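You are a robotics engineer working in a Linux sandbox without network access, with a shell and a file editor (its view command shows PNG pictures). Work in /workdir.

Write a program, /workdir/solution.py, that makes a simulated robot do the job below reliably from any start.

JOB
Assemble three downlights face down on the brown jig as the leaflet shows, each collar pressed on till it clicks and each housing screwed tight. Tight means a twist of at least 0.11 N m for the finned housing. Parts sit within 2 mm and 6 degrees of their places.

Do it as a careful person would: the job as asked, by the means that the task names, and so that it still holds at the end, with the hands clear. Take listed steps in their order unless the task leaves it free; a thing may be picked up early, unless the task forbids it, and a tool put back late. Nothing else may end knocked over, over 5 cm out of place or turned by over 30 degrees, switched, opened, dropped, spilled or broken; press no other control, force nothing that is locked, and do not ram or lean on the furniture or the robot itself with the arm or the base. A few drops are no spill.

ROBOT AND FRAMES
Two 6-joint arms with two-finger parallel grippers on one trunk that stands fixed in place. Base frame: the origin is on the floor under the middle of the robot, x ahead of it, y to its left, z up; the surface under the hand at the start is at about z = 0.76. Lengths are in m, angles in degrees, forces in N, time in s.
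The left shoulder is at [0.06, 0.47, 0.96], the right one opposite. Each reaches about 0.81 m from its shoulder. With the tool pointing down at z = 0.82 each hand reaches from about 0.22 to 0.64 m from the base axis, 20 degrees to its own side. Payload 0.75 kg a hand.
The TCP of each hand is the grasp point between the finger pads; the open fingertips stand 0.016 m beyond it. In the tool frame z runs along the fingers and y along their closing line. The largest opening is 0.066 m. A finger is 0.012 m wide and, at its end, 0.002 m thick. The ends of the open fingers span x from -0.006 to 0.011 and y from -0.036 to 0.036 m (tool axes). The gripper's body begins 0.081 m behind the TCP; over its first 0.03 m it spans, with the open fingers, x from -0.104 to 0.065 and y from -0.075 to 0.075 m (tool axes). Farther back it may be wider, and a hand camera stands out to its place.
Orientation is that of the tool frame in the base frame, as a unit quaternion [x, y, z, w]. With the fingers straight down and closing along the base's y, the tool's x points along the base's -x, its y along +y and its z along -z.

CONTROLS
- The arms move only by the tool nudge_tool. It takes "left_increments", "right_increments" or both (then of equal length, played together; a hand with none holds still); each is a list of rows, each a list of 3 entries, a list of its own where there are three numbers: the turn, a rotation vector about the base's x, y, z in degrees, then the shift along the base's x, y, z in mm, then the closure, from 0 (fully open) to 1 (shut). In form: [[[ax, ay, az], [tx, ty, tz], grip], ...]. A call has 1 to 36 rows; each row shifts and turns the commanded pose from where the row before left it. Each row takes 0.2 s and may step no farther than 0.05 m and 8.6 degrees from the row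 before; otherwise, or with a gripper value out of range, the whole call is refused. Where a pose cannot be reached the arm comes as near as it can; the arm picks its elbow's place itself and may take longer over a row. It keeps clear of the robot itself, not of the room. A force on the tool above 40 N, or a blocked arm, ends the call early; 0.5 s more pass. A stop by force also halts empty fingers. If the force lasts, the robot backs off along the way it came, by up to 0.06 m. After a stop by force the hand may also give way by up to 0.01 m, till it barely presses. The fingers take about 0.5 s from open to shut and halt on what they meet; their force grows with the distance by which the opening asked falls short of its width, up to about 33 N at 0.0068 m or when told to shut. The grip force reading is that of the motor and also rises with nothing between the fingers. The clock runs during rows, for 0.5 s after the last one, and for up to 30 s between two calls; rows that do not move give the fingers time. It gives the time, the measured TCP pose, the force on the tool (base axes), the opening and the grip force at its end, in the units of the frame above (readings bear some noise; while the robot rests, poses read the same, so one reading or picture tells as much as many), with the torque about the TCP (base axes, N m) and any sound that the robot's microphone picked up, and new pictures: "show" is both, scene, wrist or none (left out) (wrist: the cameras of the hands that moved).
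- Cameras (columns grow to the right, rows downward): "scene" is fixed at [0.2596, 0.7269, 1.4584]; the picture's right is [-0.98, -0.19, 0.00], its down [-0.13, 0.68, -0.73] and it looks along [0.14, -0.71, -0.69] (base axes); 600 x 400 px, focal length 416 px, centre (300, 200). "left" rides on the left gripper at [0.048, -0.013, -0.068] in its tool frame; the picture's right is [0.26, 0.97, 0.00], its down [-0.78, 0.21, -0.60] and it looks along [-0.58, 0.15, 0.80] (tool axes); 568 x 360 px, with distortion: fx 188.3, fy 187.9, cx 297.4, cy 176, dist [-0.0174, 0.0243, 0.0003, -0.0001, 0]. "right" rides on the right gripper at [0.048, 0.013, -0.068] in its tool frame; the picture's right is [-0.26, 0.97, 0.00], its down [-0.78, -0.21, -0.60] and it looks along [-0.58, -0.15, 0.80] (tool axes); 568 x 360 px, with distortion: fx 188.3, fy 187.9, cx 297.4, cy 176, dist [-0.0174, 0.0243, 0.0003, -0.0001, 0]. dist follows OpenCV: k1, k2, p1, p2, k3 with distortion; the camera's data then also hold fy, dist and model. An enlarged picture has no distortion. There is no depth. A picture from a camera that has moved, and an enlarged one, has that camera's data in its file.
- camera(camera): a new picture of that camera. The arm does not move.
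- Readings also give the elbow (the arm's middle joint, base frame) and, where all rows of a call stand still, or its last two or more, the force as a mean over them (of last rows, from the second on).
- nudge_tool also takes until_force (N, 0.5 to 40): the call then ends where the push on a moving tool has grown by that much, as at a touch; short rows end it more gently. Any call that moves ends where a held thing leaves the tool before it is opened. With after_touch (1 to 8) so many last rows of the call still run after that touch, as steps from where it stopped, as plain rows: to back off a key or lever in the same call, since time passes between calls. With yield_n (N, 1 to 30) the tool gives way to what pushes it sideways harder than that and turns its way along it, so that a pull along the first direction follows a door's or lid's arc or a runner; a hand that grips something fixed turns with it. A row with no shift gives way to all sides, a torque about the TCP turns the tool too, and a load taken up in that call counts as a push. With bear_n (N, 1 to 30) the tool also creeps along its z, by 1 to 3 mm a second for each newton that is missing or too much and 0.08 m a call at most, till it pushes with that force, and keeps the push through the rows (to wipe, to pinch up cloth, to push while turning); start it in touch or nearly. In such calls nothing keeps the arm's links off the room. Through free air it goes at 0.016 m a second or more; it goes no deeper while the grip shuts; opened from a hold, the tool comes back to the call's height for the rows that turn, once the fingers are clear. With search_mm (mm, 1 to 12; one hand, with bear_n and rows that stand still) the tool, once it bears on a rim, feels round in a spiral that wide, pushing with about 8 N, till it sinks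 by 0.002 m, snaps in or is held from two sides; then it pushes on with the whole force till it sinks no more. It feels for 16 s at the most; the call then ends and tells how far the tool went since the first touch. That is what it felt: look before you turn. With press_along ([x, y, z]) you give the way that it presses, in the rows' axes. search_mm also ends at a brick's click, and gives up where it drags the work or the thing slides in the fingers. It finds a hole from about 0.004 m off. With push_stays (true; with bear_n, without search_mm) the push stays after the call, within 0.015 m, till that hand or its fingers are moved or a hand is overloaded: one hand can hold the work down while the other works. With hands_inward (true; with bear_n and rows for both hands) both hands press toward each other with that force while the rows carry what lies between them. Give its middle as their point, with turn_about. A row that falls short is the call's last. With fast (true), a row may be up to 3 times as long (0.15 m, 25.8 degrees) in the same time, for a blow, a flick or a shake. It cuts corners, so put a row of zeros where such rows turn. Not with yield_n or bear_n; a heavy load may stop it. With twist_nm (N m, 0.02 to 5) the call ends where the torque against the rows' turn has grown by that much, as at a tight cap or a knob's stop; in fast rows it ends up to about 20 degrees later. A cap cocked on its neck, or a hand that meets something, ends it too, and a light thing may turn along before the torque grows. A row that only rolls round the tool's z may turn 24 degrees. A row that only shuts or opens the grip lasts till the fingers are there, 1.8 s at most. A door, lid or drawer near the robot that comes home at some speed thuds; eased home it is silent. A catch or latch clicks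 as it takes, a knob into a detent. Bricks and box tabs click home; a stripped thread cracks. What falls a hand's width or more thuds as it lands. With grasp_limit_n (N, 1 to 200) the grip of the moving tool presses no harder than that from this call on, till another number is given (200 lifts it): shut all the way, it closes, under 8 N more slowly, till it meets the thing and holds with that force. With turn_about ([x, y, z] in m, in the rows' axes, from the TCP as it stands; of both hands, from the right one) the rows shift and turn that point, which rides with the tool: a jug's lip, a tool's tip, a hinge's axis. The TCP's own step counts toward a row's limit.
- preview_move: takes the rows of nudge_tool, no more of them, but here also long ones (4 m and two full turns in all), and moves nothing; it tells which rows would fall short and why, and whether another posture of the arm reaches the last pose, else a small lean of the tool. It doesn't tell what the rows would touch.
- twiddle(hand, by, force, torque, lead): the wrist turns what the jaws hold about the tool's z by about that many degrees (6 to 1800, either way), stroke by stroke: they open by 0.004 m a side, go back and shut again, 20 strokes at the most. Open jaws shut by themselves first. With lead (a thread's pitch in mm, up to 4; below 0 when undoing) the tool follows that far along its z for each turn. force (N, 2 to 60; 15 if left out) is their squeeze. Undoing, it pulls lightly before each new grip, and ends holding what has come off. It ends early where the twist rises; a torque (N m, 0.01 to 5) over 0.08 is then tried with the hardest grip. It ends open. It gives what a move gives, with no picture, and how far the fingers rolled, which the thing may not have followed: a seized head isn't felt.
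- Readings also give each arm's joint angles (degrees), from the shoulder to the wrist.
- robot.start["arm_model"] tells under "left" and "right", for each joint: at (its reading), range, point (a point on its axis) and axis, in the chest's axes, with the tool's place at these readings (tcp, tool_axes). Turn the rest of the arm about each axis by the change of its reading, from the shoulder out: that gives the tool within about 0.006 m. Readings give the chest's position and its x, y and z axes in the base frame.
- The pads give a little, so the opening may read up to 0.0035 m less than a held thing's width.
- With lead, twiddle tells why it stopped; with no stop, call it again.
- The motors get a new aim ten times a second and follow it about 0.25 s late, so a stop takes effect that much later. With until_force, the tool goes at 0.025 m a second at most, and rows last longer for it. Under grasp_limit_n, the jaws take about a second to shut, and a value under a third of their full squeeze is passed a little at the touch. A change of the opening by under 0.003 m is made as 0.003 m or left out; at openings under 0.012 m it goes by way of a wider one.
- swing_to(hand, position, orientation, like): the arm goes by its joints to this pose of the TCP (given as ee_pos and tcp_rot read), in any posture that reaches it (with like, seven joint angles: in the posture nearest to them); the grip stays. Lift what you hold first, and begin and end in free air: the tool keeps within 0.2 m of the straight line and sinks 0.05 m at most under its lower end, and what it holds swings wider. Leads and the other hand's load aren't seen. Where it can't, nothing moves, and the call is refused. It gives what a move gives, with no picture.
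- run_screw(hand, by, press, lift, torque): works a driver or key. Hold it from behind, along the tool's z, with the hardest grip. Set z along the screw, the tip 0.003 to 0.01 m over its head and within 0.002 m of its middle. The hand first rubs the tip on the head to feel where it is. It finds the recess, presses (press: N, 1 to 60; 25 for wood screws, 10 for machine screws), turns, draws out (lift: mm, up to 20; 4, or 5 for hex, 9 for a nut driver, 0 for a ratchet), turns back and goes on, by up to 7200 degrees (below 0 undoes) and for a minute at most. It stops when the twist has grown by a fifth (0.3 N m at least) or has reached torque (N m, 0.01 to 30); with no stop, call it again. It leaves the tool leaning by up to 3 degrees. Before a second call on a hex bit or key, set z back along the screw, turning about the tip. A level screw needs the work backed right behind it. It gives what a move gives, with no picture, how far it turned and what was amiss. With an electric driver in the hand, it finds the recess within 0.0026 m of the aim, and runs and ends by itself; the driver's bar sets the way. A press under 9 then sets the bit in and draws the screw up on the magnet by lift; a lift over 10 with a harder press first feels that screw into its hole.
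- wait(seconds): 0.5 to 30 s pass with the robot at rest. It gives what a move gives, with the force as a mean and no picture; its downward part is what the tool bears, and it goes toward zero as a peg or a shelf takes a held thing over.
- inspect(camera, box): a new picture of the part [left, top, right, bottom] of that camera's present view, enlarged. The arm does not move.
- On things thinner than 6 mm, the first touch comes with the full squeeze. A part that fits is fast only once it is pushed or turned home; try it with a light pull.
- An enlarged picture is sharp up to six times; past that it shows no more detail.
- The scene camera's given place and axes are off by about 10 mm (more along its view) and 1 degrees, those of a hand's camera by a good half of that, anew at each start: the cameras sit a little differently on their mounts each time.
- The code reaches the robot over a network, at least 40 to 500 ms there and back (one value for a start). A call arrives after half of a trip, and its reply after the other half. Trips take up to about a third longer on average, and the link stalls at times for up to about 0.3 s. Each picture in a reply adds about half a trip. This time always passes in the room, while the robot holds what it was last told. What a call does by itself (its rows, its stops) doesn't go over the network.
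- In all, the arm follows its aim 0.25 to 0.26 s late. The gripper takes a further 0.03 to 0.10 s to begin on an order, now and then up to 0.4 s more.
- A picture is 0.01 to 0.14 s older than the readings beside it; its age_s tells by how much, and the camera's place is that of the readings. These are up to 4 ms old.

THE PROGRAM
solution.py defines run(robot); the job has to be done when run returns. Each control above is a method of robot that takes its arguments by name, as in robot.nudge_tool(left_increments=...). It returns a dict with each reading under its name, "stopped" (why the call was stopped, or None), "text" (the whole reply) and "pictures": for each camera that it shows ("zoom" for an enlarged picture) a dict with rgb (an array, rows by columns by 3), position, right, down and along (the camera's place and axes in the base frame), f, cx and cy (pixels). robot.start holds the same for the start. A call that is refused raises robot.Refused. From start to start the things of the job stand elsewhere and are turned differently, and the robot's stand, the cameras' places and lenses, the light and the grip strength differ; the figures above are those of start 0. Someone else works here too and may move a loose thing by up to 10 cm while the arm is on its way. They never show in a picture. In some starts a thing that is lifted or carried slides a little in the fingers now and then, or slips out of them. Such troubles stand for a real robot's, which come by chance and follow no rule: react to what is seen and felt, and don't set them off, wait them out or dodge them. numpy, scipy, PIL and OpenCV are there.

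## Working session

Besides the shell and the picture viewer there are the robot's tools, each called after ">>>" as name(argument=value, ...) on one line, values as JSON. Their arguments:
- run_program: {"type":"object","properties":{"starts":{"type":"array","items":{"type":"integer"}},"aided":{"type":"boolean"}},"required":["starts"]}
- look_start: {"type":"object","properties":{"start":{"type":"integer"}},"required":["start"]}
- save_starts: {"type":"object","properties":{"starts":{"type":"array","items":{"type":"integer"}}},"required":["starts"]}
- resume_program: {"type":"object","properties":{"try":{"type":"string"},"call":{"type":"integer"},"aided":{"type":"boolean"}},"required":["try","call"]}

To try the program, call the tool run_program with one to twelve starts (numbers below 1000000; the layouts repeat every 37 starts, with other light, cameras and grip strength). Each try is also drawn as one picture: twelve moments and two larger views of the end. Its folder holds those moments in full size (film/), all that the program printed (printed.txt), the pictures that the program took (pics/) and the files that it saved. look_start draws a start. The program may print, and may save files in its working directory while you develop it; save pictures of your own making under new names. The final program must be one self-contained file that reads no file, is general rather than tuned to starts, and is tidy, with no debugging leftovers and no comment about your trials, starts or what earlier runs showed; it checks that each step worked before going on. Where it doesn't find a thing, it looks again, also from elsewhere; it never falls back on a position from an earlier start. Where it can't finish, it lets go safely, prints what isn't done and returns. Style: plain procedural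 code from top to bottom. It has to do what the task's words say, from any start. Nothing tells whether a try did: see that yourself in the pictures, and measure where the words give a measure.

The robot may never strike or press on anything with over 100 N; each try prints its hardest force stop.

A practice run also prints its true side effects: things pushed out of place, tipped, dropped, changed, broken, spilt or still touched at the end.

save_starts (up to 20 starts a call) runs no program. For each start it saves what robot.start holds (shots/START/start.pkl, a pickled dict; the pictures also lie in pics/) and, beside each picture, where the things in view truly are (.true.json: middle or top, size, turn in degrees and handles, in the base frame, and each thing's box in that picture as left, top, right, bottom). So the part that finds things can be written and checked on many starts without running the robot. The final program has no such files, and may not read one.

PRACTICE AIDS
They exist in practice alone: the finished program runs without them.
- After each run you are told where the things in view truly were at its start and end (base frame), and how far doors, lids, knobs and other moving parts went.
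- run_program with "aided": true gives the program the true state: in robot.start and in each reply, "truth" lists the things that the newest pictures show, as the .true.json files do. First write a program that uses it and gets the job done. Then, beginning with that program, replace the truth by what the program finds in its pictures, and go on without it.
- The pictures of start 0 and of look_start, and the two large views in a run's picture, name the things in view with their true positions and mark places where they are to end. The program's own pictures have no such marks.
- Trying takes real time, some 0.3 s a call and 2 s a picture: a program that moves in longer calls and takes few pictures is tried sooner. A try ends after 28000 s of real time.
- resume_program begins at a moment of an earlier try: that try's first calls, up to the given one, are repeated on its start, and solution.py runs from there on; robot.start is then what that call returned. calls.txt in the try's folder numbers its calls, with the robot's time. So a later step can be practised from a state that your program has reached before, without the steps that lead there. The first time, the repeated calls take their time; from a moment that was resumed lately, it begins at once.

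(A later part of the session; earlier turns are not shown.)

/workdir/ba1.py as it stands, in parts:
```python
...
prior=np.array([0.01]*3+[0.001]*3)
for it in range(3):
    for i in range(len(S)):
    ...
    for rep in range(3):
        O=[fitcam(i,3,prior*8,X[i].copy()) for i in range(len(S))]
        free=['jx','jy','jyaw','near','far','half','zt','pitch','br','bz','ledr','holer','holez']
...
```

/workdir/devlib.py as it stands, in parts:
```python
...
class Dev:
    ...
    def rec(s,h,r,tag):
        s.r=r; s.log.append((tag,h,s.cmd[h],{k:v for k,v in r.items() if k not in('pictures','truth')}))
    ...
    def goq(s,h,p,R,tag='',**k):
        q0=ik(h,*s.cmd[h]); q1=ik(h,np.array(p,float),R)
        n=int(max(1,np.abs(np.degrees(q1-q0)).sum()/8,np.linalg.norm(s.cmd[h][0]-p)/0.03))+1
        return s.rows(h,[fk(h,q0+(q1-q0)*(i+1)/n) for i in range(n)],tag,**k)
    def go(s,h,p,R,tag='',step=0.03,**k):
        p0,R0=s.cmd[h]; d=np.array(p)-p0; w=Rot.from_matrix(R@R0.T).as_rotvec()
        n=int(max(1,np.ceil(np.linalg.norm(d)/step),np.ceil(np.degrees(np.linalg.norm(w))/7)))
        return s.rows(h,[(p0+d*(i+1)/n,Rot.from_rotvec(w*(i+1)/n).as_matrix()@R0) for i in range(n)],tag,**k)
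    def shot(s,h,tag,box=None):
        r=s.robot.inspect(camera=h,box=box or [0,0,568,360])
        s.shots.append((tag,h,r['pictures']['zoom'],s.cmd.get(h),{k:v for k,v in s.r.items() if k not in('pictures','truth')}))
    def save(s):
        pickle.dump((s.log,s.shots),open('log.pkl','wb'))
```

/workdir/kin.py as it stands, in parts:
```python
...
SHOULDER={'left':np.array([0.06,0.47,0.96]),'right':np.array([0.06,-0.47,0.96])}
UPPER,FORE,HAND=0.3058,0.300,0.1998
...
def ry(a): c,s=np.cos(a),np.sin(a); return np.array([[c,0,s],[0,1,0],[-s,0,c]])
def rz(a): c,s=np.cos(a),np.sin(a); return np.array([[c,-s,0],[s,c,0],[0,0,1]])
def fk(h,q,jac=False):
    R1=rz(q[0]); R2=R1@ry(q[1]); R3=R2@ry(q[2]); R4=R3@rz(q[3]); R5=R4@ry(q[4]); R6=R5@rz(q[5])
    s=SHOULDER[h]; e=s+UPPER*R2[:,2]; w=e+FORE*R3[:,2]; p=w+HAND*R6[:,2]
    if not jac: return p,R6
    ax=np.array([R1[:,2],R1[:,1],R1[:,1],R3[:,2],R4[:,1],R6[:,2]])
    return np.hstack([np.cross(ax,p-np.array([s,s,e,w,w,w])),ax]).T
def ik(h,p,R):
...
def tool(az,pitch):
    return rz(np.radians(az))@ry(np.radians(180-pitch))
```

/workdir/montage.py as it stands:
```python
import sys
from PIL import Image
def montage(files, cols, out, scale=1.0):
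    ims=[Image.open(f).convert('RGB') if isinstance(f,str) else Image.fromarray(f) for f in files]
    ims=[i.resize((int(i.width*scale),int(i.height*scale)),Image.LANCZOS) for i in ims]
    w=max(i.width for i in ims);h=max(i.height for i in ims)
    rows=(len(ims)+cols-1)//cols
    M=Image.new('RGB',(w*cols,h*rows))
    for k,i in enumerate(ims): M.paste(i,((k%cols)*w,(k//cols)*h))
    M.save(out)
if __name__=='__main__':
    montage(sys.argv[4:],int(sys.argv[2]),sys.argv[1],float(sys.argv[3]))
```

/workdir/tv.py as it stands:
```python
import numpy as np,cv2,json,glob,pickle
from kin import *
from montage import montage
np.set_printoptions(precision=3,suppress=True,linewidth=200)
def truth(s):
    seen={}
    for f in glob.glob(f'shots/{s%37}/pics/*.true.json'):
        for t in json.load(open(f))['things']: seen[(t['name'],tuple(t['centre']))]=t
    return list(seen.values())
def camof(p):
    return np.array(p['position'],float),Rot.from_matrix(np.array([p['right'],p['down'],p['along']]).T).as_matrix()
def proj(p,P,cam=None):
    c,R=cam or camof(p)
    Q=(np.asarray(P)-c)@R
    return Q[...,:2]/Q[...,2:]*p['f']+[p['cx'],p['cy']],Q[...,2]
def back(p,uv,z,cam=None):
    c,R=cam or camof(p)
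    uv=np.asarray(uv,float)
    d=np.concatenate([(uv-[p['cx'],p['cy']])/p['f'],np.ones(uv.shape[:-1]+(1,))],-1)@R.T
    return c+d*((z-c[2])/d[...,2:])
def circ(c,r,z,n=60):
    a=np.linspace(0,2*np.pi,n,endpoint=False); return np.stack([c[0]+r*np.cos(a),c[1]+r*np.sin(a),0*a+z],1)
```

View /workdir/v/a.png

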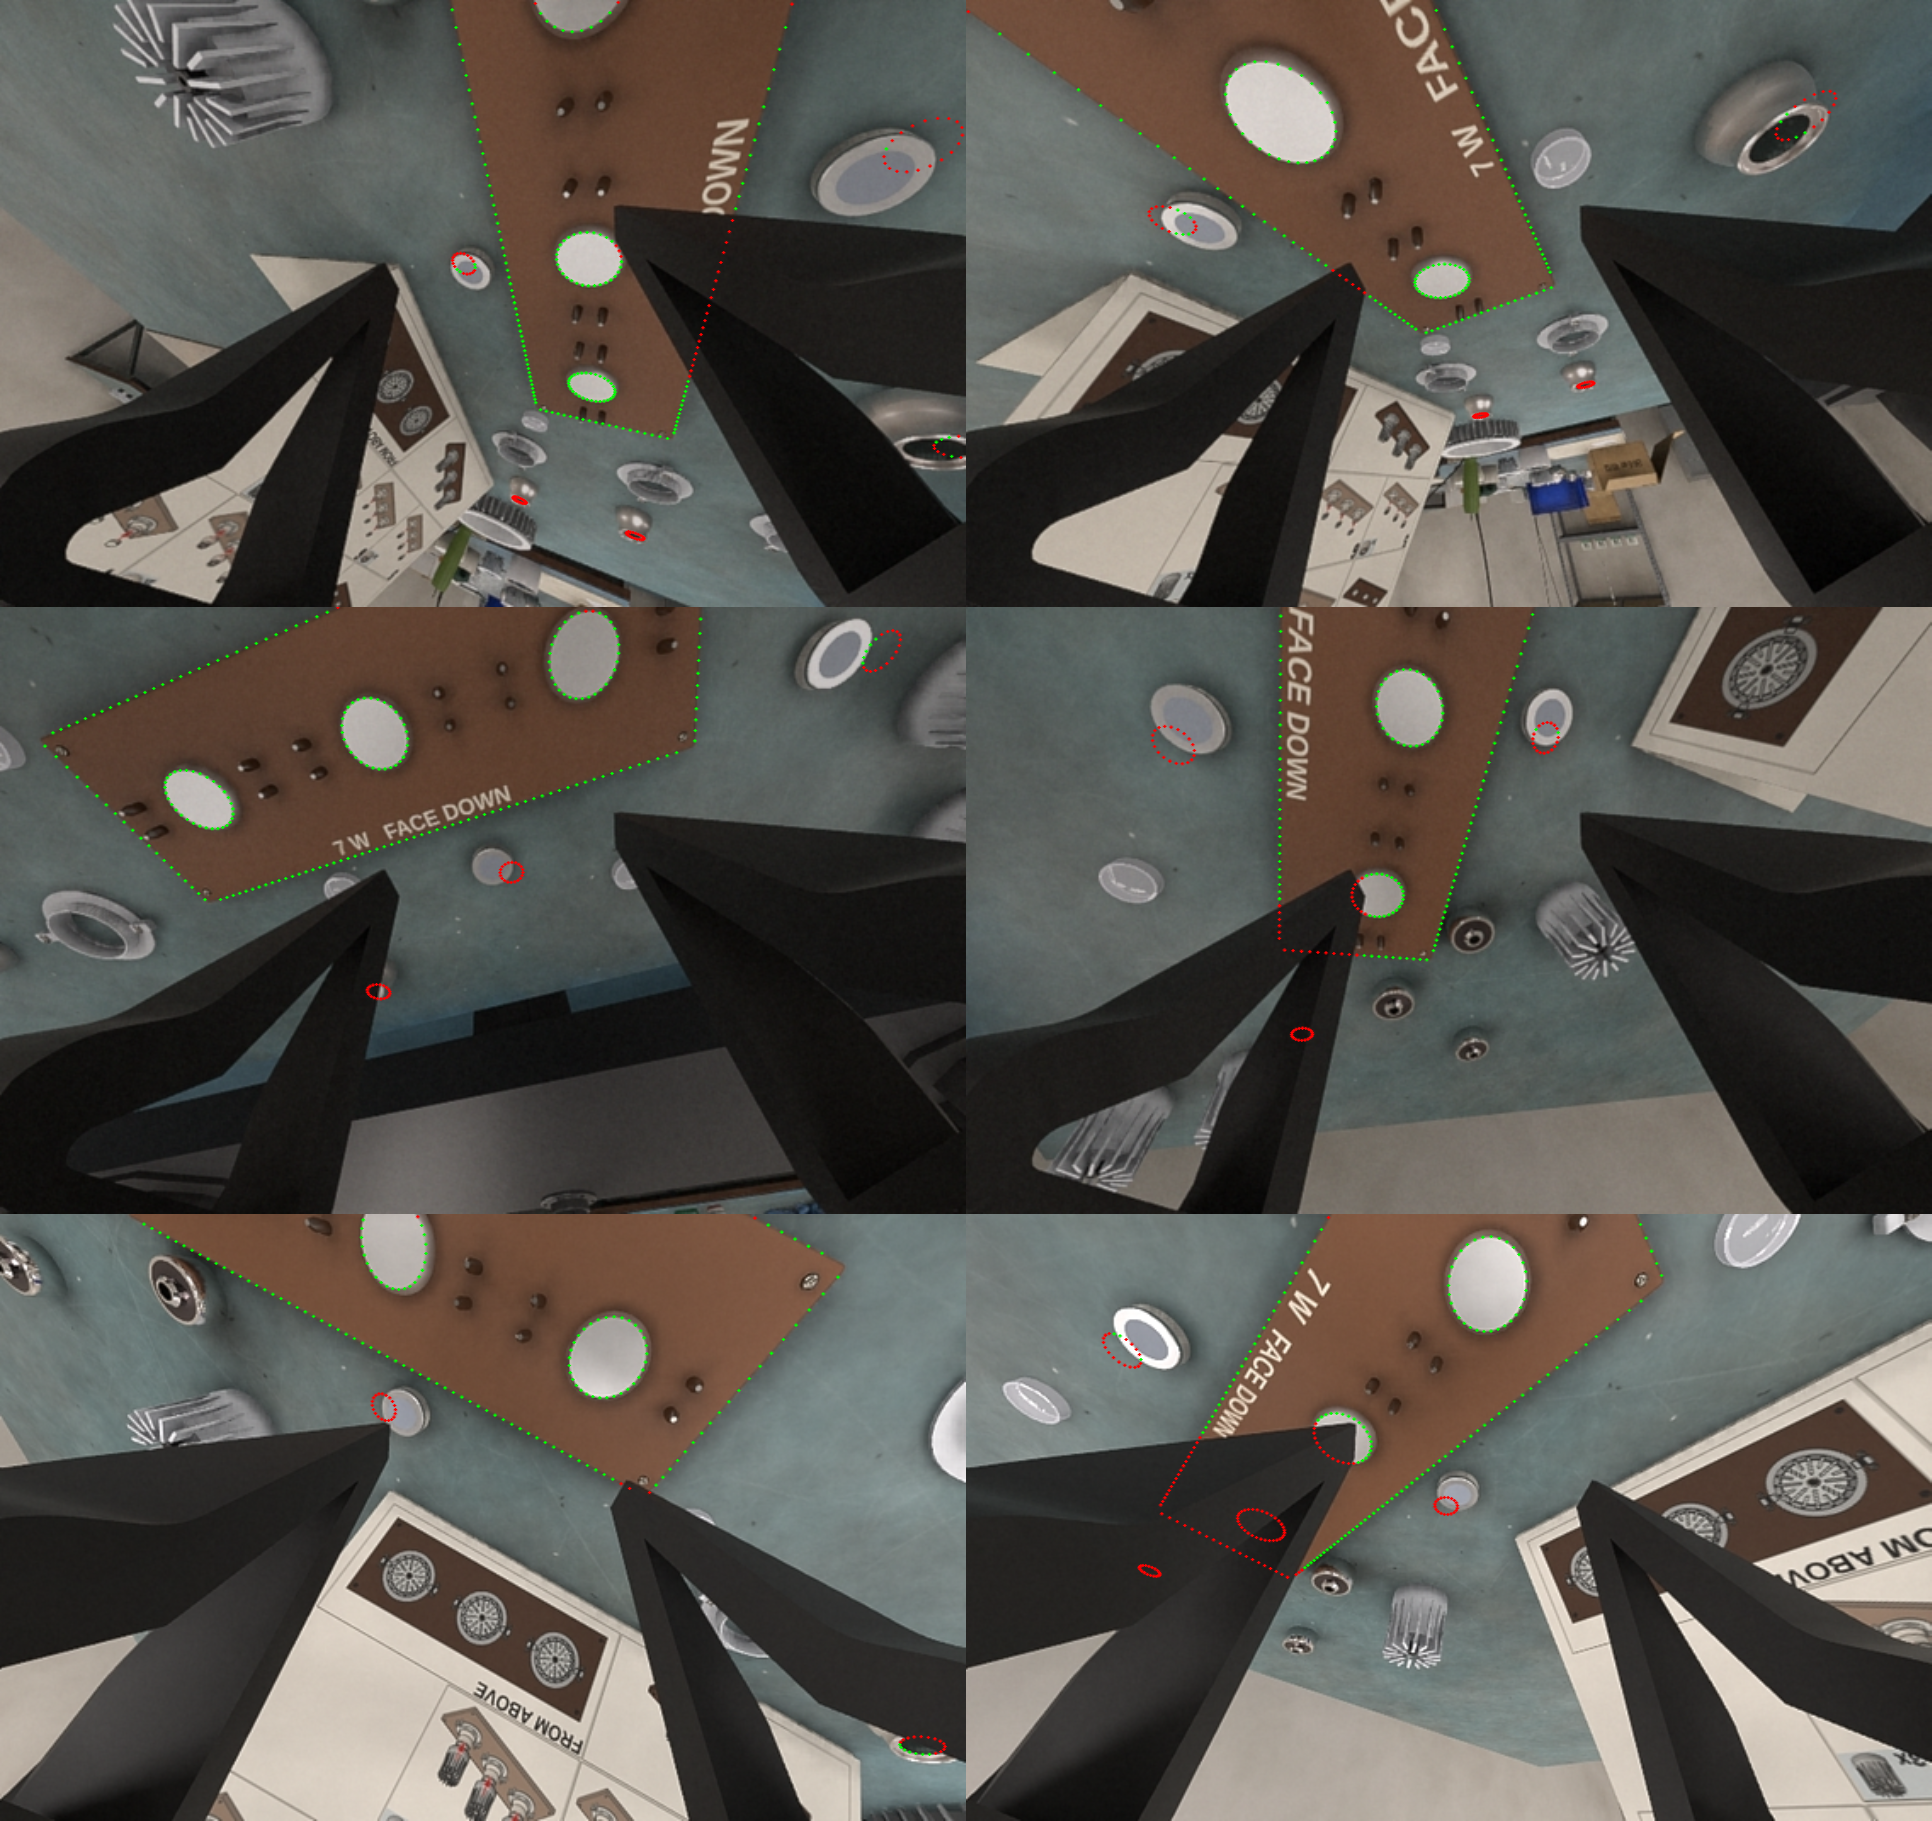

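```bash
cd /workdir; sed -i 's/^P0=dict(.*/P0=dict(jx=0.4675,jy=-0.0235,jyaw=0,near=0.061,far=0.051,half=0.170,zt=0.772,pitch=0.112,br=0.0168,bz=0.778,ledr=0.0098,ledz=0.7694,ledR=0.0142,holer=0.0105,holez=0.783,flr=0.035,flz=0.762)/; s/O=\[fitcam(i,3,prior\*8/O=[fitcam(i,5 if it==0 else 2.5,prior*8/; s/for it in range(3)/for it in range(4)/' ba1.py; python3 ba1.py | sed 's/np.float64//g'
```

```text
{'jx': (469.87), 'jy': (-24.96), 'jyaw': (-0.89), 'near': (62.22), 'far': (52.17), 'half': (174.78), 'zt': (771.41), 'pitch': (115.1), 'br': (17.24), 'bz': (777.64), 'ledr': (9.69), 'holer': (10.59), 'holez': (783.61)} 0.12263081754401339
{'jx': (469.94), 'jy': (-25.02), 'jyaw': (-0.82), 'near': (62.27), 'far': (52.21), 'half': (174.91), 'zt': (771.34), 'pitch': (115.2), 'br': (17.25), 'bz': (777.59), 'ledr': (9.76), 'holer': (10.59), 'holez': (783.56)} 0.10587063191137536
{'jx': (469.94), 'jy': (-25.03), 'jyaw': (-0.8), 'near': (62.28), 'far': (52.22), 'half': (174.93), 'zt': (771.32), 'pitch': (115.21), 'br': (17.25), 'bz': (777.58), 'ledr': (9.77), 'holer': (10.59), 'holez': (783.57)} 0.10523636643457313
{'jx': (469.94), 'jy': (-25.03), 'jyaw': (-0.8), 'near': (62.28), 'far': (52.22), 'half': (174.93), 'zt': (771.32), 'pitch': (115.21), 'br': (17.25), 'bz': (777.57), 'ledr': (9.77), 'holer': (10.59), 'holez': (783.57)} 0.10514659340608594
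0 right [-0.8  0.7 -4.1] [ 4.8 -2.9 -4.5] 220 0.09 [48.8, 38.0, 0.0, 72.0, -17.0, 53.8, -41.1]
1 right [-2.5  1.5 -3.7] [ 2.7 -2.2 -5.5] 183 0.18 [52.9, 49.4, 0.0, 48.1, 9.4, 69.3, -32.2]
2 right [-1.5  1.9 -3.5] [ 2.6 -2.6 -5.3] 217 0.15 [45.2, 22.8, 0.0, 90.9, 6.6, 50.3, -18.1]
3 right [-1.   2.  -3.5] [ 4.1 -2.7 -5.9] 154 0.08 [47.2, 42.4, 0.0, 61.8, 0.4, 49.7, 9.4]
4 right [-1.9  0.9 -4.1] [ 2.3 -6.  -5.2] 219 0.1 [50.9, 52.7, 0.0, 38.8, -0.1, 79.6, 151.3]
5 right [-2.   2.2 -3.2] [ 2.3 -1.9 -5.7] 188 0.13 [49.2, 44.2, 0.0, 63.1, 14.2, 54.8, -38.3]
6 right [-1.4  0.7 -4.2] [ 0.8 -3.5 -4.6] 242 0.13 [40.7, 41.6, 0.0, 62.5, -6.5, 67.4, -126.2]
7 right [-2.   0.9 -4.1] [ 2.9 -6.  -4. ] 145 0.1 [43.0, 46.8, 0.0, 42.4, -1.4, 88.1, 108.4]
8 right [-1.   3.1 -2.6] [ 0.8 -0.1 -5.8] 156 0.11 [30.7, 33.0, 0.0, 75.2, 23.8, 53.9, -41.7]
9 right [-1.9  1.4 -3.8] [ 3. -6. -6.] 236 0.17 [54.6, 49.0, 0.0, 50.4, 4.1, 67.2, 138.4]
10 right [-2.2  0.4 -4.1] [ 1.1 -4.8 -3.9] 256 0.12 [47.6, 41.6, 0.0, 55.2, -1.4, 83.1, -134.0]
11 right [-0.6  0.2 -4.2] [ 3.2 -5.7 -5.1] 221 0.09 [56.0, 33.2, 0.0, 72.8, -18.2, 58.7, -158.1]
12 right [-2.1  1.  -3.8] [ 3.6 -3.3 -4.5] 275 0.16 [50.6, 37.0, 0.0, 70.5, 2.6, 64.7, -8.5]
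13 right [-1.3  0.8 -4.2] [ 2.2 -5.9 -4.3] 146 0.1 [41.8, 44.2, 0.0, 49.0, -7.2, 78.1, 124.0]
14 right [-1.9  0.8 -4.2] [ 3.7 -4.5 -4.2] 242 0.11 [46.3, 47.7, 0.0, 40.9, -0.6, 86.3, 19.6]
15 right [-1.8  0.4 -4.4] [ 1.8 -4.5 -5.2] 208 0.09 [55.8, 54.9, 0.0, 30.7, -4.9, 86.0, -123.4]
16 right [-2.3  0.4 -4.1] [ 0.  -4.2 -3.7] 273 0.13 [43.5, 48.5, 0.0, 47.1, -0.6, 85.4, -141.5]
17 right [-1.6  1.9 -3.5] [-0.8 -4.1 -5.9] 207 0.08 [36.7, 30.5, 0.0, 77.0, 10.6, 61.3, 162.6]
18 right [-0.7  2.3 -3.1] [ 2.2 -0.9 -6.4] 144 0.1 [40.6, 29.7, 0.0, 83.1, 8.4, 40.3, -22.5]
19 right [-1.8  2.2 -3.3] [-0.1 -3.6 -5.8] 146 0.09 [42.0, 26.6, 0.0, 92.1, 10.8, 47.4, 168.2]
20 right [-1.3  1.4 -3.8] [ 3.3 -5.6 -5.1] 172 0.09 [45.1, 40.3, 0.0, 58.5, -1.9, 66.2, 100.1]
21 right [-2.3  1.2 -3.7] [ 2.3 -3.9 -5. ] 212 0.26 [51.6, 42.8, 0.0, 59.4, 6.2, 64.0, 58.6]
22 right [-1.8  1.1 -4. ] [ 1.2 -2.3 -4.4] 161 0.1 [38.7, 42.4, 0.0, 53.8, -0.5, 76.6, -75.6]
23 right [-1.1  0.6 -4.2] [ 2.6 -3.6 -4.9] 237 0.09 [51.4, 41.5, 0.0, 58.1, -11.9, 66.6, -107.9]
24 right [-1.7  0.9 -4.2] [ 1.8 -2.7 -4.6] 189 0.1 [44.7, 51.2, 0.0, 36.6, -3.0, 84.0, -68.7]
25 right [-1.5  2.3 -2.8] [ 1.5 -1.6 -6. ] 195 0.19 [47.3, 33.5, 0.0, 83.8, 14.7, 41.8, -37.1]
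26 left [ 2.5  1.  -1.2] [ 4.5  3.4 -4.4] 206 0.1 [45.6, 43.2, 0.0, 50.0, -4.8, 75.9, 16.8]
27 left [ 1.4  2.3 -1.8] [ 6.4  7.5 -7. ] 238 0.09 [46.7, 33.6, 0.0, 72.9, -0.3, 50.3, 144.8]
28 left [ 1.5  2.4 -2. ] [ 5.3  7.5 -5. ] 169 0.07 [46.7, 39.1, 0.0, 61.9, 4.9, 69.8, 119.4]
29 left [ 1.5  0.1 -1.6] [ 1.4  0.1 -3.8] 184 0.09 [47.3, 46.1, 0.0, 52.9, 17.2, 58.8, -40.5]
30 left [ 2.   1.7 -2.2] [ 4.9  1.9 -5.2] 163 0.09 [37.6, 40.4, 0.0, 64.1, 14.2, 60.4, 42.1]
31 left [ 0.7  1.  -1.7] [-0.7  6.  -4.1] 192 0.09 [44.9, 48.9, 0.0, 38.5, 1.6, 89.5, -98.6]
32 left [ 2.7  0.6 -1.6] [ 6.2  2.8 -5.3] 230 0.21 [56.0, 45.9, 0.0, 56.8, 5.1, 49.9, 70.7]
33 left [ 1.5  0.5 -1.6] [ 1.8  2.9 -3.5] 196 0.08 [50.7, 46.5, 0.0, 46.7, 5.4, 79.5, -35.6]
34 left [ 1.4  2.4 -1.9] [ 5.6  6.9 -7.2] 206 0.11 [42.8, 39.9, 0.0, 67.9, 0.5, 50.1, 143.7]
35 left [ 2.8  1.  -0.6] [ 7.6  3.9 -5. ] 117 0.05 [48.0, 41.5, 0.0, 59.2, -14.9, 59.4, 33.4]
36 left [ 1.8  0.1 -1.6] [ 1.2 -0.2 -3.6] 191 0.22 [50.9, 41.2, 0.0, 67.0, 16.0, 49.2, -24.8]
37 left [ 0.8  0.7 -1.9] [ 1.2  4.3 -5.2] 144 0.11 [54.2, 44.0, 0.0, 50.8, 9.5, 64.1, -113.6]
38 left [ 2.5  0.6 -0.9] [ 5.1  1.7 -5.1] 169 0.09 [44.4, 40.7, 0.0, 61.3, -2.7, 50.6, 0.1]
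39 left [ 1.5  2.4 -2. ] [ 4.6  7.3 -6. ] 142 0.07 [41.8, 40.5, 0.0, 60.1, 1.9, 65.6, 133.1]
40 left [ 2.7  0.4 -1.1] [ 5.8  2.6 -4.7] 216 0.14 [54.0, 37.3, 0.0, 70.4, -6.4, 51.7, 24.8]
41 left [ 0.9  0.8 -1.6] [ 1.3  5.7 -4.7] 200 0.13 [51.3, 38.4, 0.0, 59.9, -1.9, 72.6, -77.7]
42 left [ 0.8  2.2 -2.5] [ 3.8  5.1 -7. ] 180 0.1 [39.5, 31.9, 0.0, 82.0, 15.2, 45.8, 123.0]
43 left [ 0.9  2.5 -1.6] [ 4.1 10.3 -3.5] 154 0.09 [51.6, 48.2, 0.0, 42.0, -1.3, 85.4, 165.3]
44 left [ 1.5  0.5 -1.7] [ 1.2  0.9 -4.3] 197 0.11 [42.6, 40.9, 0.0, 66.1, 11.0, 61.4, -28.5]
45 left [ 1.8  0.8 -1.6] [ 2.3  2.5 -4. ] 180 0.08 [42.5, 50.1, 0.0, 43.3, 3.1, 79.3, -13.4]
46 left [ 2.3  1.9 -1.4] [ 7.2  6.7 -5.2] 150 0.08 [50.7, 49.9, 0.0, 48.6, -4.8, 63.8, 104.4]
47 left [ 0.6  1.1 -1.8] [ 0.4  5.3 -5.5] 211 0.1 [46.7, 51.5, 0.0, 42.6, 4.8, 72.2, -108.3]
48 left [ 1.1  2.6 -1.7] [ 4.6  8.8 -5.6] 181 0.08 [41.8, 45.9, 0.0, 48.3, -3.0, 73.3, 155.7]
49 left [ 0.7  1.3 -1.6] [ 1.2  7.4 -5.6] 257 0.09 [47.7, 32.4, 0.0, 77.7, -5.7, 59.2, -120.2]
50 left [ 1.4  0.4 -1.7] [ 0.9  2.1 -4. ] 174 0.07 [48.1, 49.0, 0.0, 49.0, 8.8, 72.9, -41.6]
51 left [ 1.1  1.1 -1.3] [ 3.5  8.2 -6. ] 268 0.09 [53.5, 38.8, 0.0, 68.0, -16.4, 59.5, -110.1]
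```

```bash
cd /workdir; cat > t6.py <<'E'
from tv import *
from scipy.optimize import least_squares
log,shots=pickle.load(open('runs/006_start15/log.pkl','rb'))
X,P=pickle.load(open('ba1.pkl','rb'))
S=[s for s in shots if s[0]=='cal']
def rv(v): return Rot.from_rotvec(v).as_matrix()
for hand in ('right','left'):
    D=[]
    for (tag,h,p,cmd,r),x in zip(S,X):
        if h!=hand: continue
        c,R=camof(p); t=np.array(r[h+'_ee_pos']); Rt=Rot.from_quat(r[h+'_tcp_rot']).as_matrix(); dR=rv(x[:3])
        D.append((t,Rt,c,R,t+x[3:]+dR@(c-t),dR@R,ik(h,t,Rt),ik(h,*cmd)))
    print(hand,'mount',np.mean([(d[2]-d[0])@d[1] for d in D],0)*1000,np.std([(d[2]-d[0])@d[1] for d in D],0)*1000)
    Rm=Rot.from_matrix([d[1].T@d[3] for d in D]); print(Rm.mean().as_matrix().T.round(5).tolist(),np.degrees((Rm*Rm.mean().inv()).as_rotvec().std(0)))
    def basis(d,name):
        t,Rt,c,R,_,_,q,qc=d; J=fk(hand,q,True); I=np.eye(3);Z=np.zeros((3,3))
        if name=='joint': return J
        if name=='jrot': return np.vstack([0*J[:3],J[3:]])
        if name=='mountR': return np.vstack([np.cross(Rt.T,t-c).T,Rt])
        if name=='mountT': return np.vstack([Rt,Z])
        if name=='baseT': return np.vstack([I,Z])
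        if name=='rotT': return np.vstack([Z,I])
        if name=='baseR': return np.vstack([np.cross(I,t-SHOULDER[hand]).T,I])
        if name=='grav':
            g=np.array([0,0,-1.]); s=SHOULDER[hand]; R2=rz(q[0])@ry(q[1]); e=s+UPPER*R2[:,2]; w=t-HAND*Rt[:,2]; m=w+0.1*Rt[:,2]
            tq=np.array([0,np.cross((e-s)*.5*1+(0.5*(e+w)-s)*1+(m-s)*1,g)@J[3:,1],np.cross((w-e)*.5+(m-e),g)@J[3:,2],np.cross(m-w,g)@J[3:,3],np.cross(m-w,g)@J[3:,4],0])
            return (J*tq)[:,1:5]
        if name=='scale': return J*(q-np.mean([d[6] for d in D],0))
        if name=='play': return J*np.sign(qc-q-np.radians([0,-1.3,-.3,0,0,.15]))
    y=np.array([np.r_[x[3:],x[:3]] for s,x in zip(S,X) if s[1]==hand]); W=np.array([1/.0004]*3+[1/np.radians(.12)]*3)
    for names in (['baseT','rotT'],['baseT','rotT','mountT','mountR'],['joint','mountT','mountR'],['joint','mountT','mountR','baseT'],['jrot','mountT','mountR','baseT'],['jrot','mountT','mountR','baseT','rotT'],['joint','mountT','mountR','grav'],['joint','mountT','mountR','baseT','baseR'],['joint','mountT','mountR','baseT','baseR','grav'],['joint','mountT','mountR','baseT','baseR','scale'],['joint','mountT','mountR','baseT','baseR','play'],['joint','jrot','mountT','mountR','baseT','baseR']):
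        A=np.array([np.hstack([basis(d,n) for n in names]) for d in D])
        Aw=(A*W[:,None]).reshape(-1,A.shape[2]); th=np.linalg.solve(Aw.T@Aw+np.eye(A.shape[2])/0.05**2,Aw.T@(y*W).ravel())
        res=y-A@th
        print(names,(res[:,:3].std(0)*1000).round(2),np.degrees(res[:,3:].std(0)).round(2)); print('     ',(th*1000).round(1))
E
python3 t6.py
```

```text
right mount [ 47.529  12.641 -68.851] [0.29  0.3   0.183]
[[-0.25624, 0.96661, -0.0002], [-0.77551, -0.20571, -0.59689], [-0.577, -0.15279, 0.80233]] [0.054 0.055 0.029]
['baseT', 'rotT'] [1.31 1.62 0.73] [0.51 0.74 0.47]
      [  2.1  -3.7  -5.1 -28.3  22.3 -66.1]
['baseT', 'rotT', 'mountT', 'mountR'] [0.9  0.58 1.01] [0.22 0.28 0.36]
      [  1.5  -4.7  -0.4 -40.    8.2  15.1  -2.4   3.8   4.8  -1.1   0.4  84.6]
['joint', 'mountT', 'mountR'] [0.76 0.88 0.59] [0.13 0.11 0.11]
      [ -1.6  25.  -31.3 -20.1  40.2  26.4  -2.    1.9  -0.4   0.1   0.9  45.8]
['joint', 'mountT', 'mountR', 'baseT'] [0.43 0.28 0.24] [0.12 0.11 0.08]
      [  3.1   3.5  -0.5 -20.7  32.5  49.5  -1.9   0.9   1.8   0.3   0.7  27.4   5.1   1.6  -0.1]
['jrot', 'mountT', 'mountR', 'baseT'] [0.9  0.59 1.01] [0.12 0.11 0.08]
      [  1.    1.8   1.8 -20.5  31.9  29.2  -1.9   2.    4.8   0.2   0.7  45.5   1.5  -4.7  -0.4]
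['jrot', 'mountT', 'mountR', 'baseT', 'rotT'] [0.9  0.59 1.01] [0.1  0.11 0.07]
      [  2.5   5.5   5.5 -14.3  33.2  30.7  -1.9   2.1   4.8   0.2   0.6  47.    1.5  -4.7  -0.4   1.5 -10.8   2.5]
['joint', 'mountT', 'mountR', 'grav'] [0.66 0.74 0.34] [0.15 0.12 0.1 ]
      [ -1.6  36.    3.8 -20.   38.9  30.   -2.    1.7  -1.4   0.5   0.6  41.9  -7.7 -81.2 -78.   57.6]
['joint', 'mountT', 'mountR', 'baseT', 'baseR'] [0.42 0.29 0.26] [0.11 0.11 0.07]
      [  1.7   8.1   0.2 -18.3  32.9  48.4  -1.9   1.    1.9   0.2   0.7  28.3   5.5   1.4  -0.4   2.4  -5.8   1.7]
['joint', 'mountT', 'mountR', 'baseT', 'baseR', 'grav'] [0.41 0.29 0.25] [0.11 0.11 0.07]
      [  1.6  12.    3.3 -18.1  32.7  47.7  -1.9   1.    1.9   0.2   0.7  28.8   5.3   1.3   0.    2.9  -6.5   1.6  -1.5  -9.1   5.6  -7.3]
['joint', 'mountT', 'mountR', 'baseT', 'baseR', 'scale'] [0.4  0.27 0.25] [0.1  0.11 0.08]
      [  1.8   5.5   5.2 -18.   33.4  46.7  -1.9   1.1   2.3   0.2   0.7  30.3   6.3   1.9  -1.6   4.3  -8.1   1.8   3.8  -1.1  -2.   -1.9  -0.6   0. ]
['joint', 'mountT', 'mountR', 'baseT', 'baseR', 'play'] [0.4  0.29 0.23] [0.11 0.11 0.07]
      [  1.7   8.6  -0.2 -18.3  33.1  46.9  -2.    1.2   1.9   0.4   0.7  29.9   5.6   1.3  -0.4   2.5  -6.    1.7  -0.3  -0.1   0.2  -0.2   0.2  -0.4]
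['joint', 'jrot', 'mountT', 'mountR', 'baseT', 'baseR'] [0.4  0.25 0.24] [0.11 0.11 0.07]
      [  1.8   5.8   1.3 -15.9  29.8  30.   -1.5   2.    2.   -2.7   2.2  30.   -1.7   0.4   2.2   0.2   0.7  15.7   5.5   0.5  -2.3   4.1  -6.8   1.8]
left mount [ 47.474 -12.537 -67.354] [0.368 0.373 0.17 ]
[[0.25603, 0.96667, -3e-05], [-0.77594, 0.20549, -0.5964], [-0.57652, 0.15272, 0.80268]] [0.057 0.053 0.036]
['baseT', 'rotT'] [2.29 2.81 1.03] [0.68 0.82 0.37]
      [  3.5   4.7  -5.   27.2  21.7 -28.4]
['baseT', 'rotT', 'mountT', 'mountR'] [0.59 0.52 1.08] [0.18 0.24 0.31]
      [  2.2   6.8   3.2  21.7  29.3  -1.2  -2.   -1.4   9.  -17.    0.9  29.4]
['joint', 'mountT', 'mountR'] [0.84 0.77 0.65] [0.16 0.18 0.15]
      [ 13.2  19.8 -35.2  -9.3  51.1  -9.3  -1.9  -0.4   3.5 -17.1   1.   52.9]
['joint', 'mountT', 'mountR', 'baseT'] [0.48 0.41 0.48] [0.11 0.14 0.07]
      [ -1.5  -2.4   1.1  -5.9  37.8  12.9  -2.3  -2.1   6.3 -17.3   0.2  15.7   9.    2.3   1.5]
['jrot', 'mountT', 'mountR', 'baseT'] [0.6  0.52 1.08] [0.11 0.14 0.07]
      [ -4.1  -0.5  -0.5  -5.5  37.5  19.1  -2.3  -2.5   9.1 -17.4   0.    7.    2.2   6.8   3.2]
['jrot', 'mountT', 'mountR', 'baseT', 'rotT'] [0.6  0.52 1.08] [0.11 0.13 0.05]
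      [  0.1   3.9   3.9   3.7  36.5  20.5  -2.2  -2.4   9.1 -17.1   0.    8.3   2.2   6.8   3.2 -12.4   1.9   0.1]
['joint', 'mountT', 'mountR', 'grav'] [0.69 0.72 0.51] [0.2  0.16 0.14]
      [ 13.2  34.1   0.5  -9.1  48.6  -0.2  -1.9  -0.9   2.3 -17.1   1.2  43.8 -10.5 -80.3 -89.2  67.9]
['joint', 'mountT', 'mountR', 'baseT', 'baseR'] [0.41 0.31 0.34] [0.11 0.13 0.05]
      [ -0.2   2.7  -0.9   2.6  37.1  15.1  -2.4  -2.3   5.9 -17.1   0.1  13.3   7.6   1.4   1.9  -7.7   4.8  -0.2]
['joint', 'mountT', 'mountR', 'baseT', 'baseR', 'grav'] [0.4  0.31 0.33] [0.11 0.13 0.05]
      [ -0.1  12.5  -6.6   2.5  36.1  14.6  -2.4  -2.2   5.9 -17.1   0.1  14.    7.3   1.8   3.1  -8.    4.3  -0.1  -5.7   8.2  -8.7  -8.1]
['joint', 'mountT', 'mountR', 'baseT', 'baseR', 'scale'] [0.37 0.28 0.29] [0.12 0.13 0.06]
      [ -0.1   7.1  -3.4   2.3  38.4  14.2  -2.3  -2.2   5.6 -17.3   0.1  14.4   7.5   1.5   1.6  -9.8   2.4  -0.1   4.2   3.6   5.2   1.7   4.   -0.1]
['joint', 'mountT', 'mountR', 'baseT', 'baseR', 'play'] [0.41 0.31 0.32] [0.11 0.13 0.04]
      [ -0.2   2.7  -0.8   2.4  36.5  14.1  -2.3  -2.1   6.1 -16.8  -0.3  14.4   7.6   1.6   2.5  -7.1   5.2  -0.2   0.4  -0.2  -0.    0.7   0.3   0.9]
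['joint', 'jrot', 'mountT', 'mountR', 'baseT', 'baseR'] [0.41 0.32 0.35] [0.11 0.13 0.05]
      [ -0.2   2.3  -0.8   2.6  36.6  10.2   0.4   0.4   0.4  -0.    0.3  10.2  -2.4  -2.5   5.9 -17.1   0.1   8.3   7.6   1.6   1.5  -7.9   4.6  -0.2]
```

```bash
cd /workdir; cat > cal15.py <<'E'
CAL={'right':np.array([3.1,3.5,-0.5,-20.7,32.5,49.5,-1.9,0.9,1.8,0.3,0.7,27.4,5.1,1.6,-0.1])/1000,
     'left':np.array([-1.5,-2.4,1.1,-5.9,37.8,12.9,-2.3,-2.1,6.3,-17.3,0.2,15.7,9.,2.3,1.5])/1000}
for _h in CAL: CAL[_h][5]+=CAL[_h][11]; CAL[_h][11]=0
def toread(h,p,R): return fk(h,ik(h,np.array(p)-CAL[h][12:],R)-CAL[h][:6])
def reading(h,r): return np.array(r[h+'_ee_pos']),Rot.from_quat(r[h+'_tcp_rot']).as_matrix()
def totrue(h,p,R):
    p,R=fk(h,ik(h,p,R)+CAL[h][:6]); return p+CAL[h][12:],R
UP=np.radians([.2,-0.45,.05,.35,.35,.45]); DN=np.radians([-.2,-2.2,-.7,-.35,-.35,-.2])
def fine(D,h,p,R,n=4,verbose=True):
    qt=ik(h,*toread(h,p,R))
    for k in range(n):
        q=ik(h,*reading(h,D.r)); qc=ik(h,*D.cmd[h]); d=qt-q
        e=(totrue(h,*reading(h,D.r))[0]-p)*1000
        if verbose: print('  fine',k,e.round(1),np.degrees(d).round(2),np.degrees(qc-q).round(2))
        if np.abs(e).max()<0.6 and np.abs(d).max()<0.006: break
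        new=np.where(d>0,qt+UP,qt+DN); new=np.where(np.abs(d)<0.001,np.clip(qc,q+DN*0.5+UP*0.5,q+DN*0.5+UP*0.5),new)
        D.go(h,*fk(h,new))
E
cat kin.py devlib.py cal15.py > solution.py; cat >> solution.py <<'E'
def run(robot):
    np.set_printoptions(suppress=True,linewidth=200)
    D=Dev(robot)
    r=robot.inspect(camera='left',box=[0,0,568,360]); print(list(r))
    for h in ('left','right'):
        D.goq(h,[0.3,0.25 if h=='left' else -0.25,0.98],tool(0,0))
        for g in (0,0.33,0.66,1):
            D.g[h]=g; D.go(h,*D.cmd[h]); D.rec(h,robot.wait(seconds=0.5),'w'); print(D.r[h+'_width'])
            D.shot(h,'finger',[174,70,414,222])
        D.g[h]=0
    # right camera looks at the left gripper
    D.goq('left',*toread('left',[0.36,0.05,0.95],tool(-45,0)))
    for P,R in (([0.36,-0.06,0.93],tool(90,40)),):
        D.goq('right',*toread('right',P,R))
        for roll in (-45,0,45,90,135):
            D.goq('left',*toread('left',[0.36,0.05,0.95],tool(-45+roll,0)))
            D.shot('right','look')
            D.shot('right','look',[174,100,414,252])
    D.goq('left',[0.3,0.3,1.0],tool(0,0))
    D.goq('right',*toread('right',[0.367,-0.06,0.85],tool(50,0)))
    for z in (0.80,0.785): fine(D,'right',[0.367,-0.06,z],tool(50,0),6)
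    D.shot('right','led',[174,70,414,222])
    D.save()
E
```

```text
(no output)
```

>>> run_program(starts=[15], aided=true)

```text
start 15: the program ran to its end; ended at 65 s after 59 calls; force stops 0; side effects: none; picture: runs/007_start15/film.png
truly, at the start (base frame, m): trim ring middle [0.289, 0.279, 0.766], turned 74.0 degrees; small bowl middle [0.296, 0.081, 0.773], turned 134.0 degrees; led module middle [0.552, -0.006, 0.765], turned 39.0 degrees; trim ring middle [0.412, 0.255, 0.766], turned -102.0 degrees; small bowl middle [0.425, 0.366, 0.773], turned -161.0 degrees; spot lens middle [0.382, 0.054, 0.765], turned -64.0 degrees; led module middle [0.367, -0.06, 0.765], turned 172.0 degrees; trim ring middle [0.563, 0.266, 0.766], turned -89.0 degrees; small bowl middle [0.573, 0.383, 0.773], turned -26.0 degrees; spot lens middle [0.327, -0.159, 0.765], turned -34.0 degrees; led module middle [0.43, -0.274, 0.765], turned -158.0 degrees; small collar middle [0.549, -0.166, 0.771], turned -20.0 degrees; finned housing middle [0.289, -0.4, 0.791], turned 50.0 degrees; small collar middle [0.595, -0.317, 0.771], turned 66.0 degrees; finned housing middle [0.388, -0.356, 0.791], turned -172.0 degrees; small collar middle [0.499, -0.25, 0.771], turned -84.0 degrees
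truly, at the end (base frame, m): trim ring middle [0.289, 0.279, 0.766], turned 74.0 degrees; small bowl middle [0.296, 0.081, 0.773], turned 134.0 degrees; spot lens middle [0.531, 0.186, 0.765], turned 115.0 degrees; led module middle [0.552, -0.006, 0.765], turned 39.0 degrees; trim ring middle [0.412, 0.255, 0.766], turned -102.0 degrees; small bowl middle [0.425, 0.366, 0.773], turned -161.0 degrees; spot lens middle [0.382, 0.054, 0.765], turned -64.0 degrees; led module middle [0.367, -0.06, 0.765], turned 172.0 degrees; trim ring middle [0.563, 0.266, 0.766], turned -89.0 degrees; small bowl middle [0.573, 0.383, 0.773], turned -26.0 degrees; spot lens middle [0.327, -0.159, 0.765], turned -34.0 degrees; led module middle [0.43, -0.274, 0.765], turned -158.0 degrees; small collar middle [0.549, -0.166, 0.771], turned -20.0 degrees; finned housing middle [0.289, -0.4, 0.791], turned 50.0 degrees; finned housing middle [0.388, -0.356, 0.791], turned -172.0 degrees; small collar middle [0.499, -0.25, 0.771], turned -84.0 degrees
['stopped', 'text', '1.00 times; it has an f, cx and cy of its own', 'truth', 'pictures']
0.066
0.044
0.022
0.0
0.066
0.044
0.022
0.0
  fine 0 [-1.9 -3.9 51. ] [ 0.49  5.15  1.14 -1.07 -6.56  0.63] [ 0.49  0.72 -1.11 -1.07  0.12  0.63]
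  fine 1 [-0.2  0.4  9.9] [ 0.33  1.21 -0.18 -1.07 -0.58  0.57] [ 0.53  0.76 -0.13 -1.42 -0.93  1.02]
  fine 2 [1.  1.2 9. ] [ 0.3   1.14 -0.23 -0.85 -0.04  0.44] [ 0.5   0.69 -0.93 -1.2  -0.39  0.89]
  fine 3 [1.3 1.9 9.3] [ 0.24  1.16 -0.21 -0.73  0.13  0.33] [ 0.44  0.71 -0.91 -1.08  0.17  0.78]
  fine 4 [0.1 0.7 9.2] [ 0.21  1.13 -0.18 -0.71 -0.38  0.13] [ 0.41  0.68 -0.88 -1.06 -0.03  0.58]
  fine 5 [1.3 2.8 8.7] [ 0.16  1.03 -0.1  -0.68  0.24  0.59] [ 0.36  0.58 -0.8  -1.03 -0.11  1.04]
  fine 0 [ 0.9  2.3 23.4] [ 0.16  2.48  0.31 -0.67 -1.87  0.47] [ 0.36  0.51 -0.73 -1.02  0.33  0.92]
  fine 1 [-0.3  0.9  9.1] [ 0.19  1.43 -0.79 -0.83  0.33  0.55] [ 0.39  0.98 -0.74 -1.18 -0.02  1.  ]
  fine 2 [-1.   0.   8.2] [ 0.21  1.32 -0.78 -0.89  0.07  0.6 ] [ 0.41  0.87 -1.48 -1.24  0.42  1.05]
  fine 3 [-1.   0.1  8.3] [ 0.2   1.32 -0.75 -0.89  0.04  0.59] [ 0.4   0.87 -1.45 -1.24  0.39  1.04]
  fine 4 [-0.3  1.2  8. ] [ 0.19  1.05 -0.31 -0.88 -0.14  0.57] [ 0.39  0.6  -1.01 -1.23 -0.18  1.02]
  fine 5 [0.  1.7 8.5] [ 0.16  1.06 -0.22 -0.82 -0.13  0.35] [ 0.36  0.61 -0.92 -1.17 -0.48  0.8 ]
```

```bash
cd /workdir; d=$(ls -d runs/* | tail -1); python3 montage.py v/a.png 4 0.85 $(ls $d/pics/*zoom.png | tail -19)
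```

```text
(no output)
```

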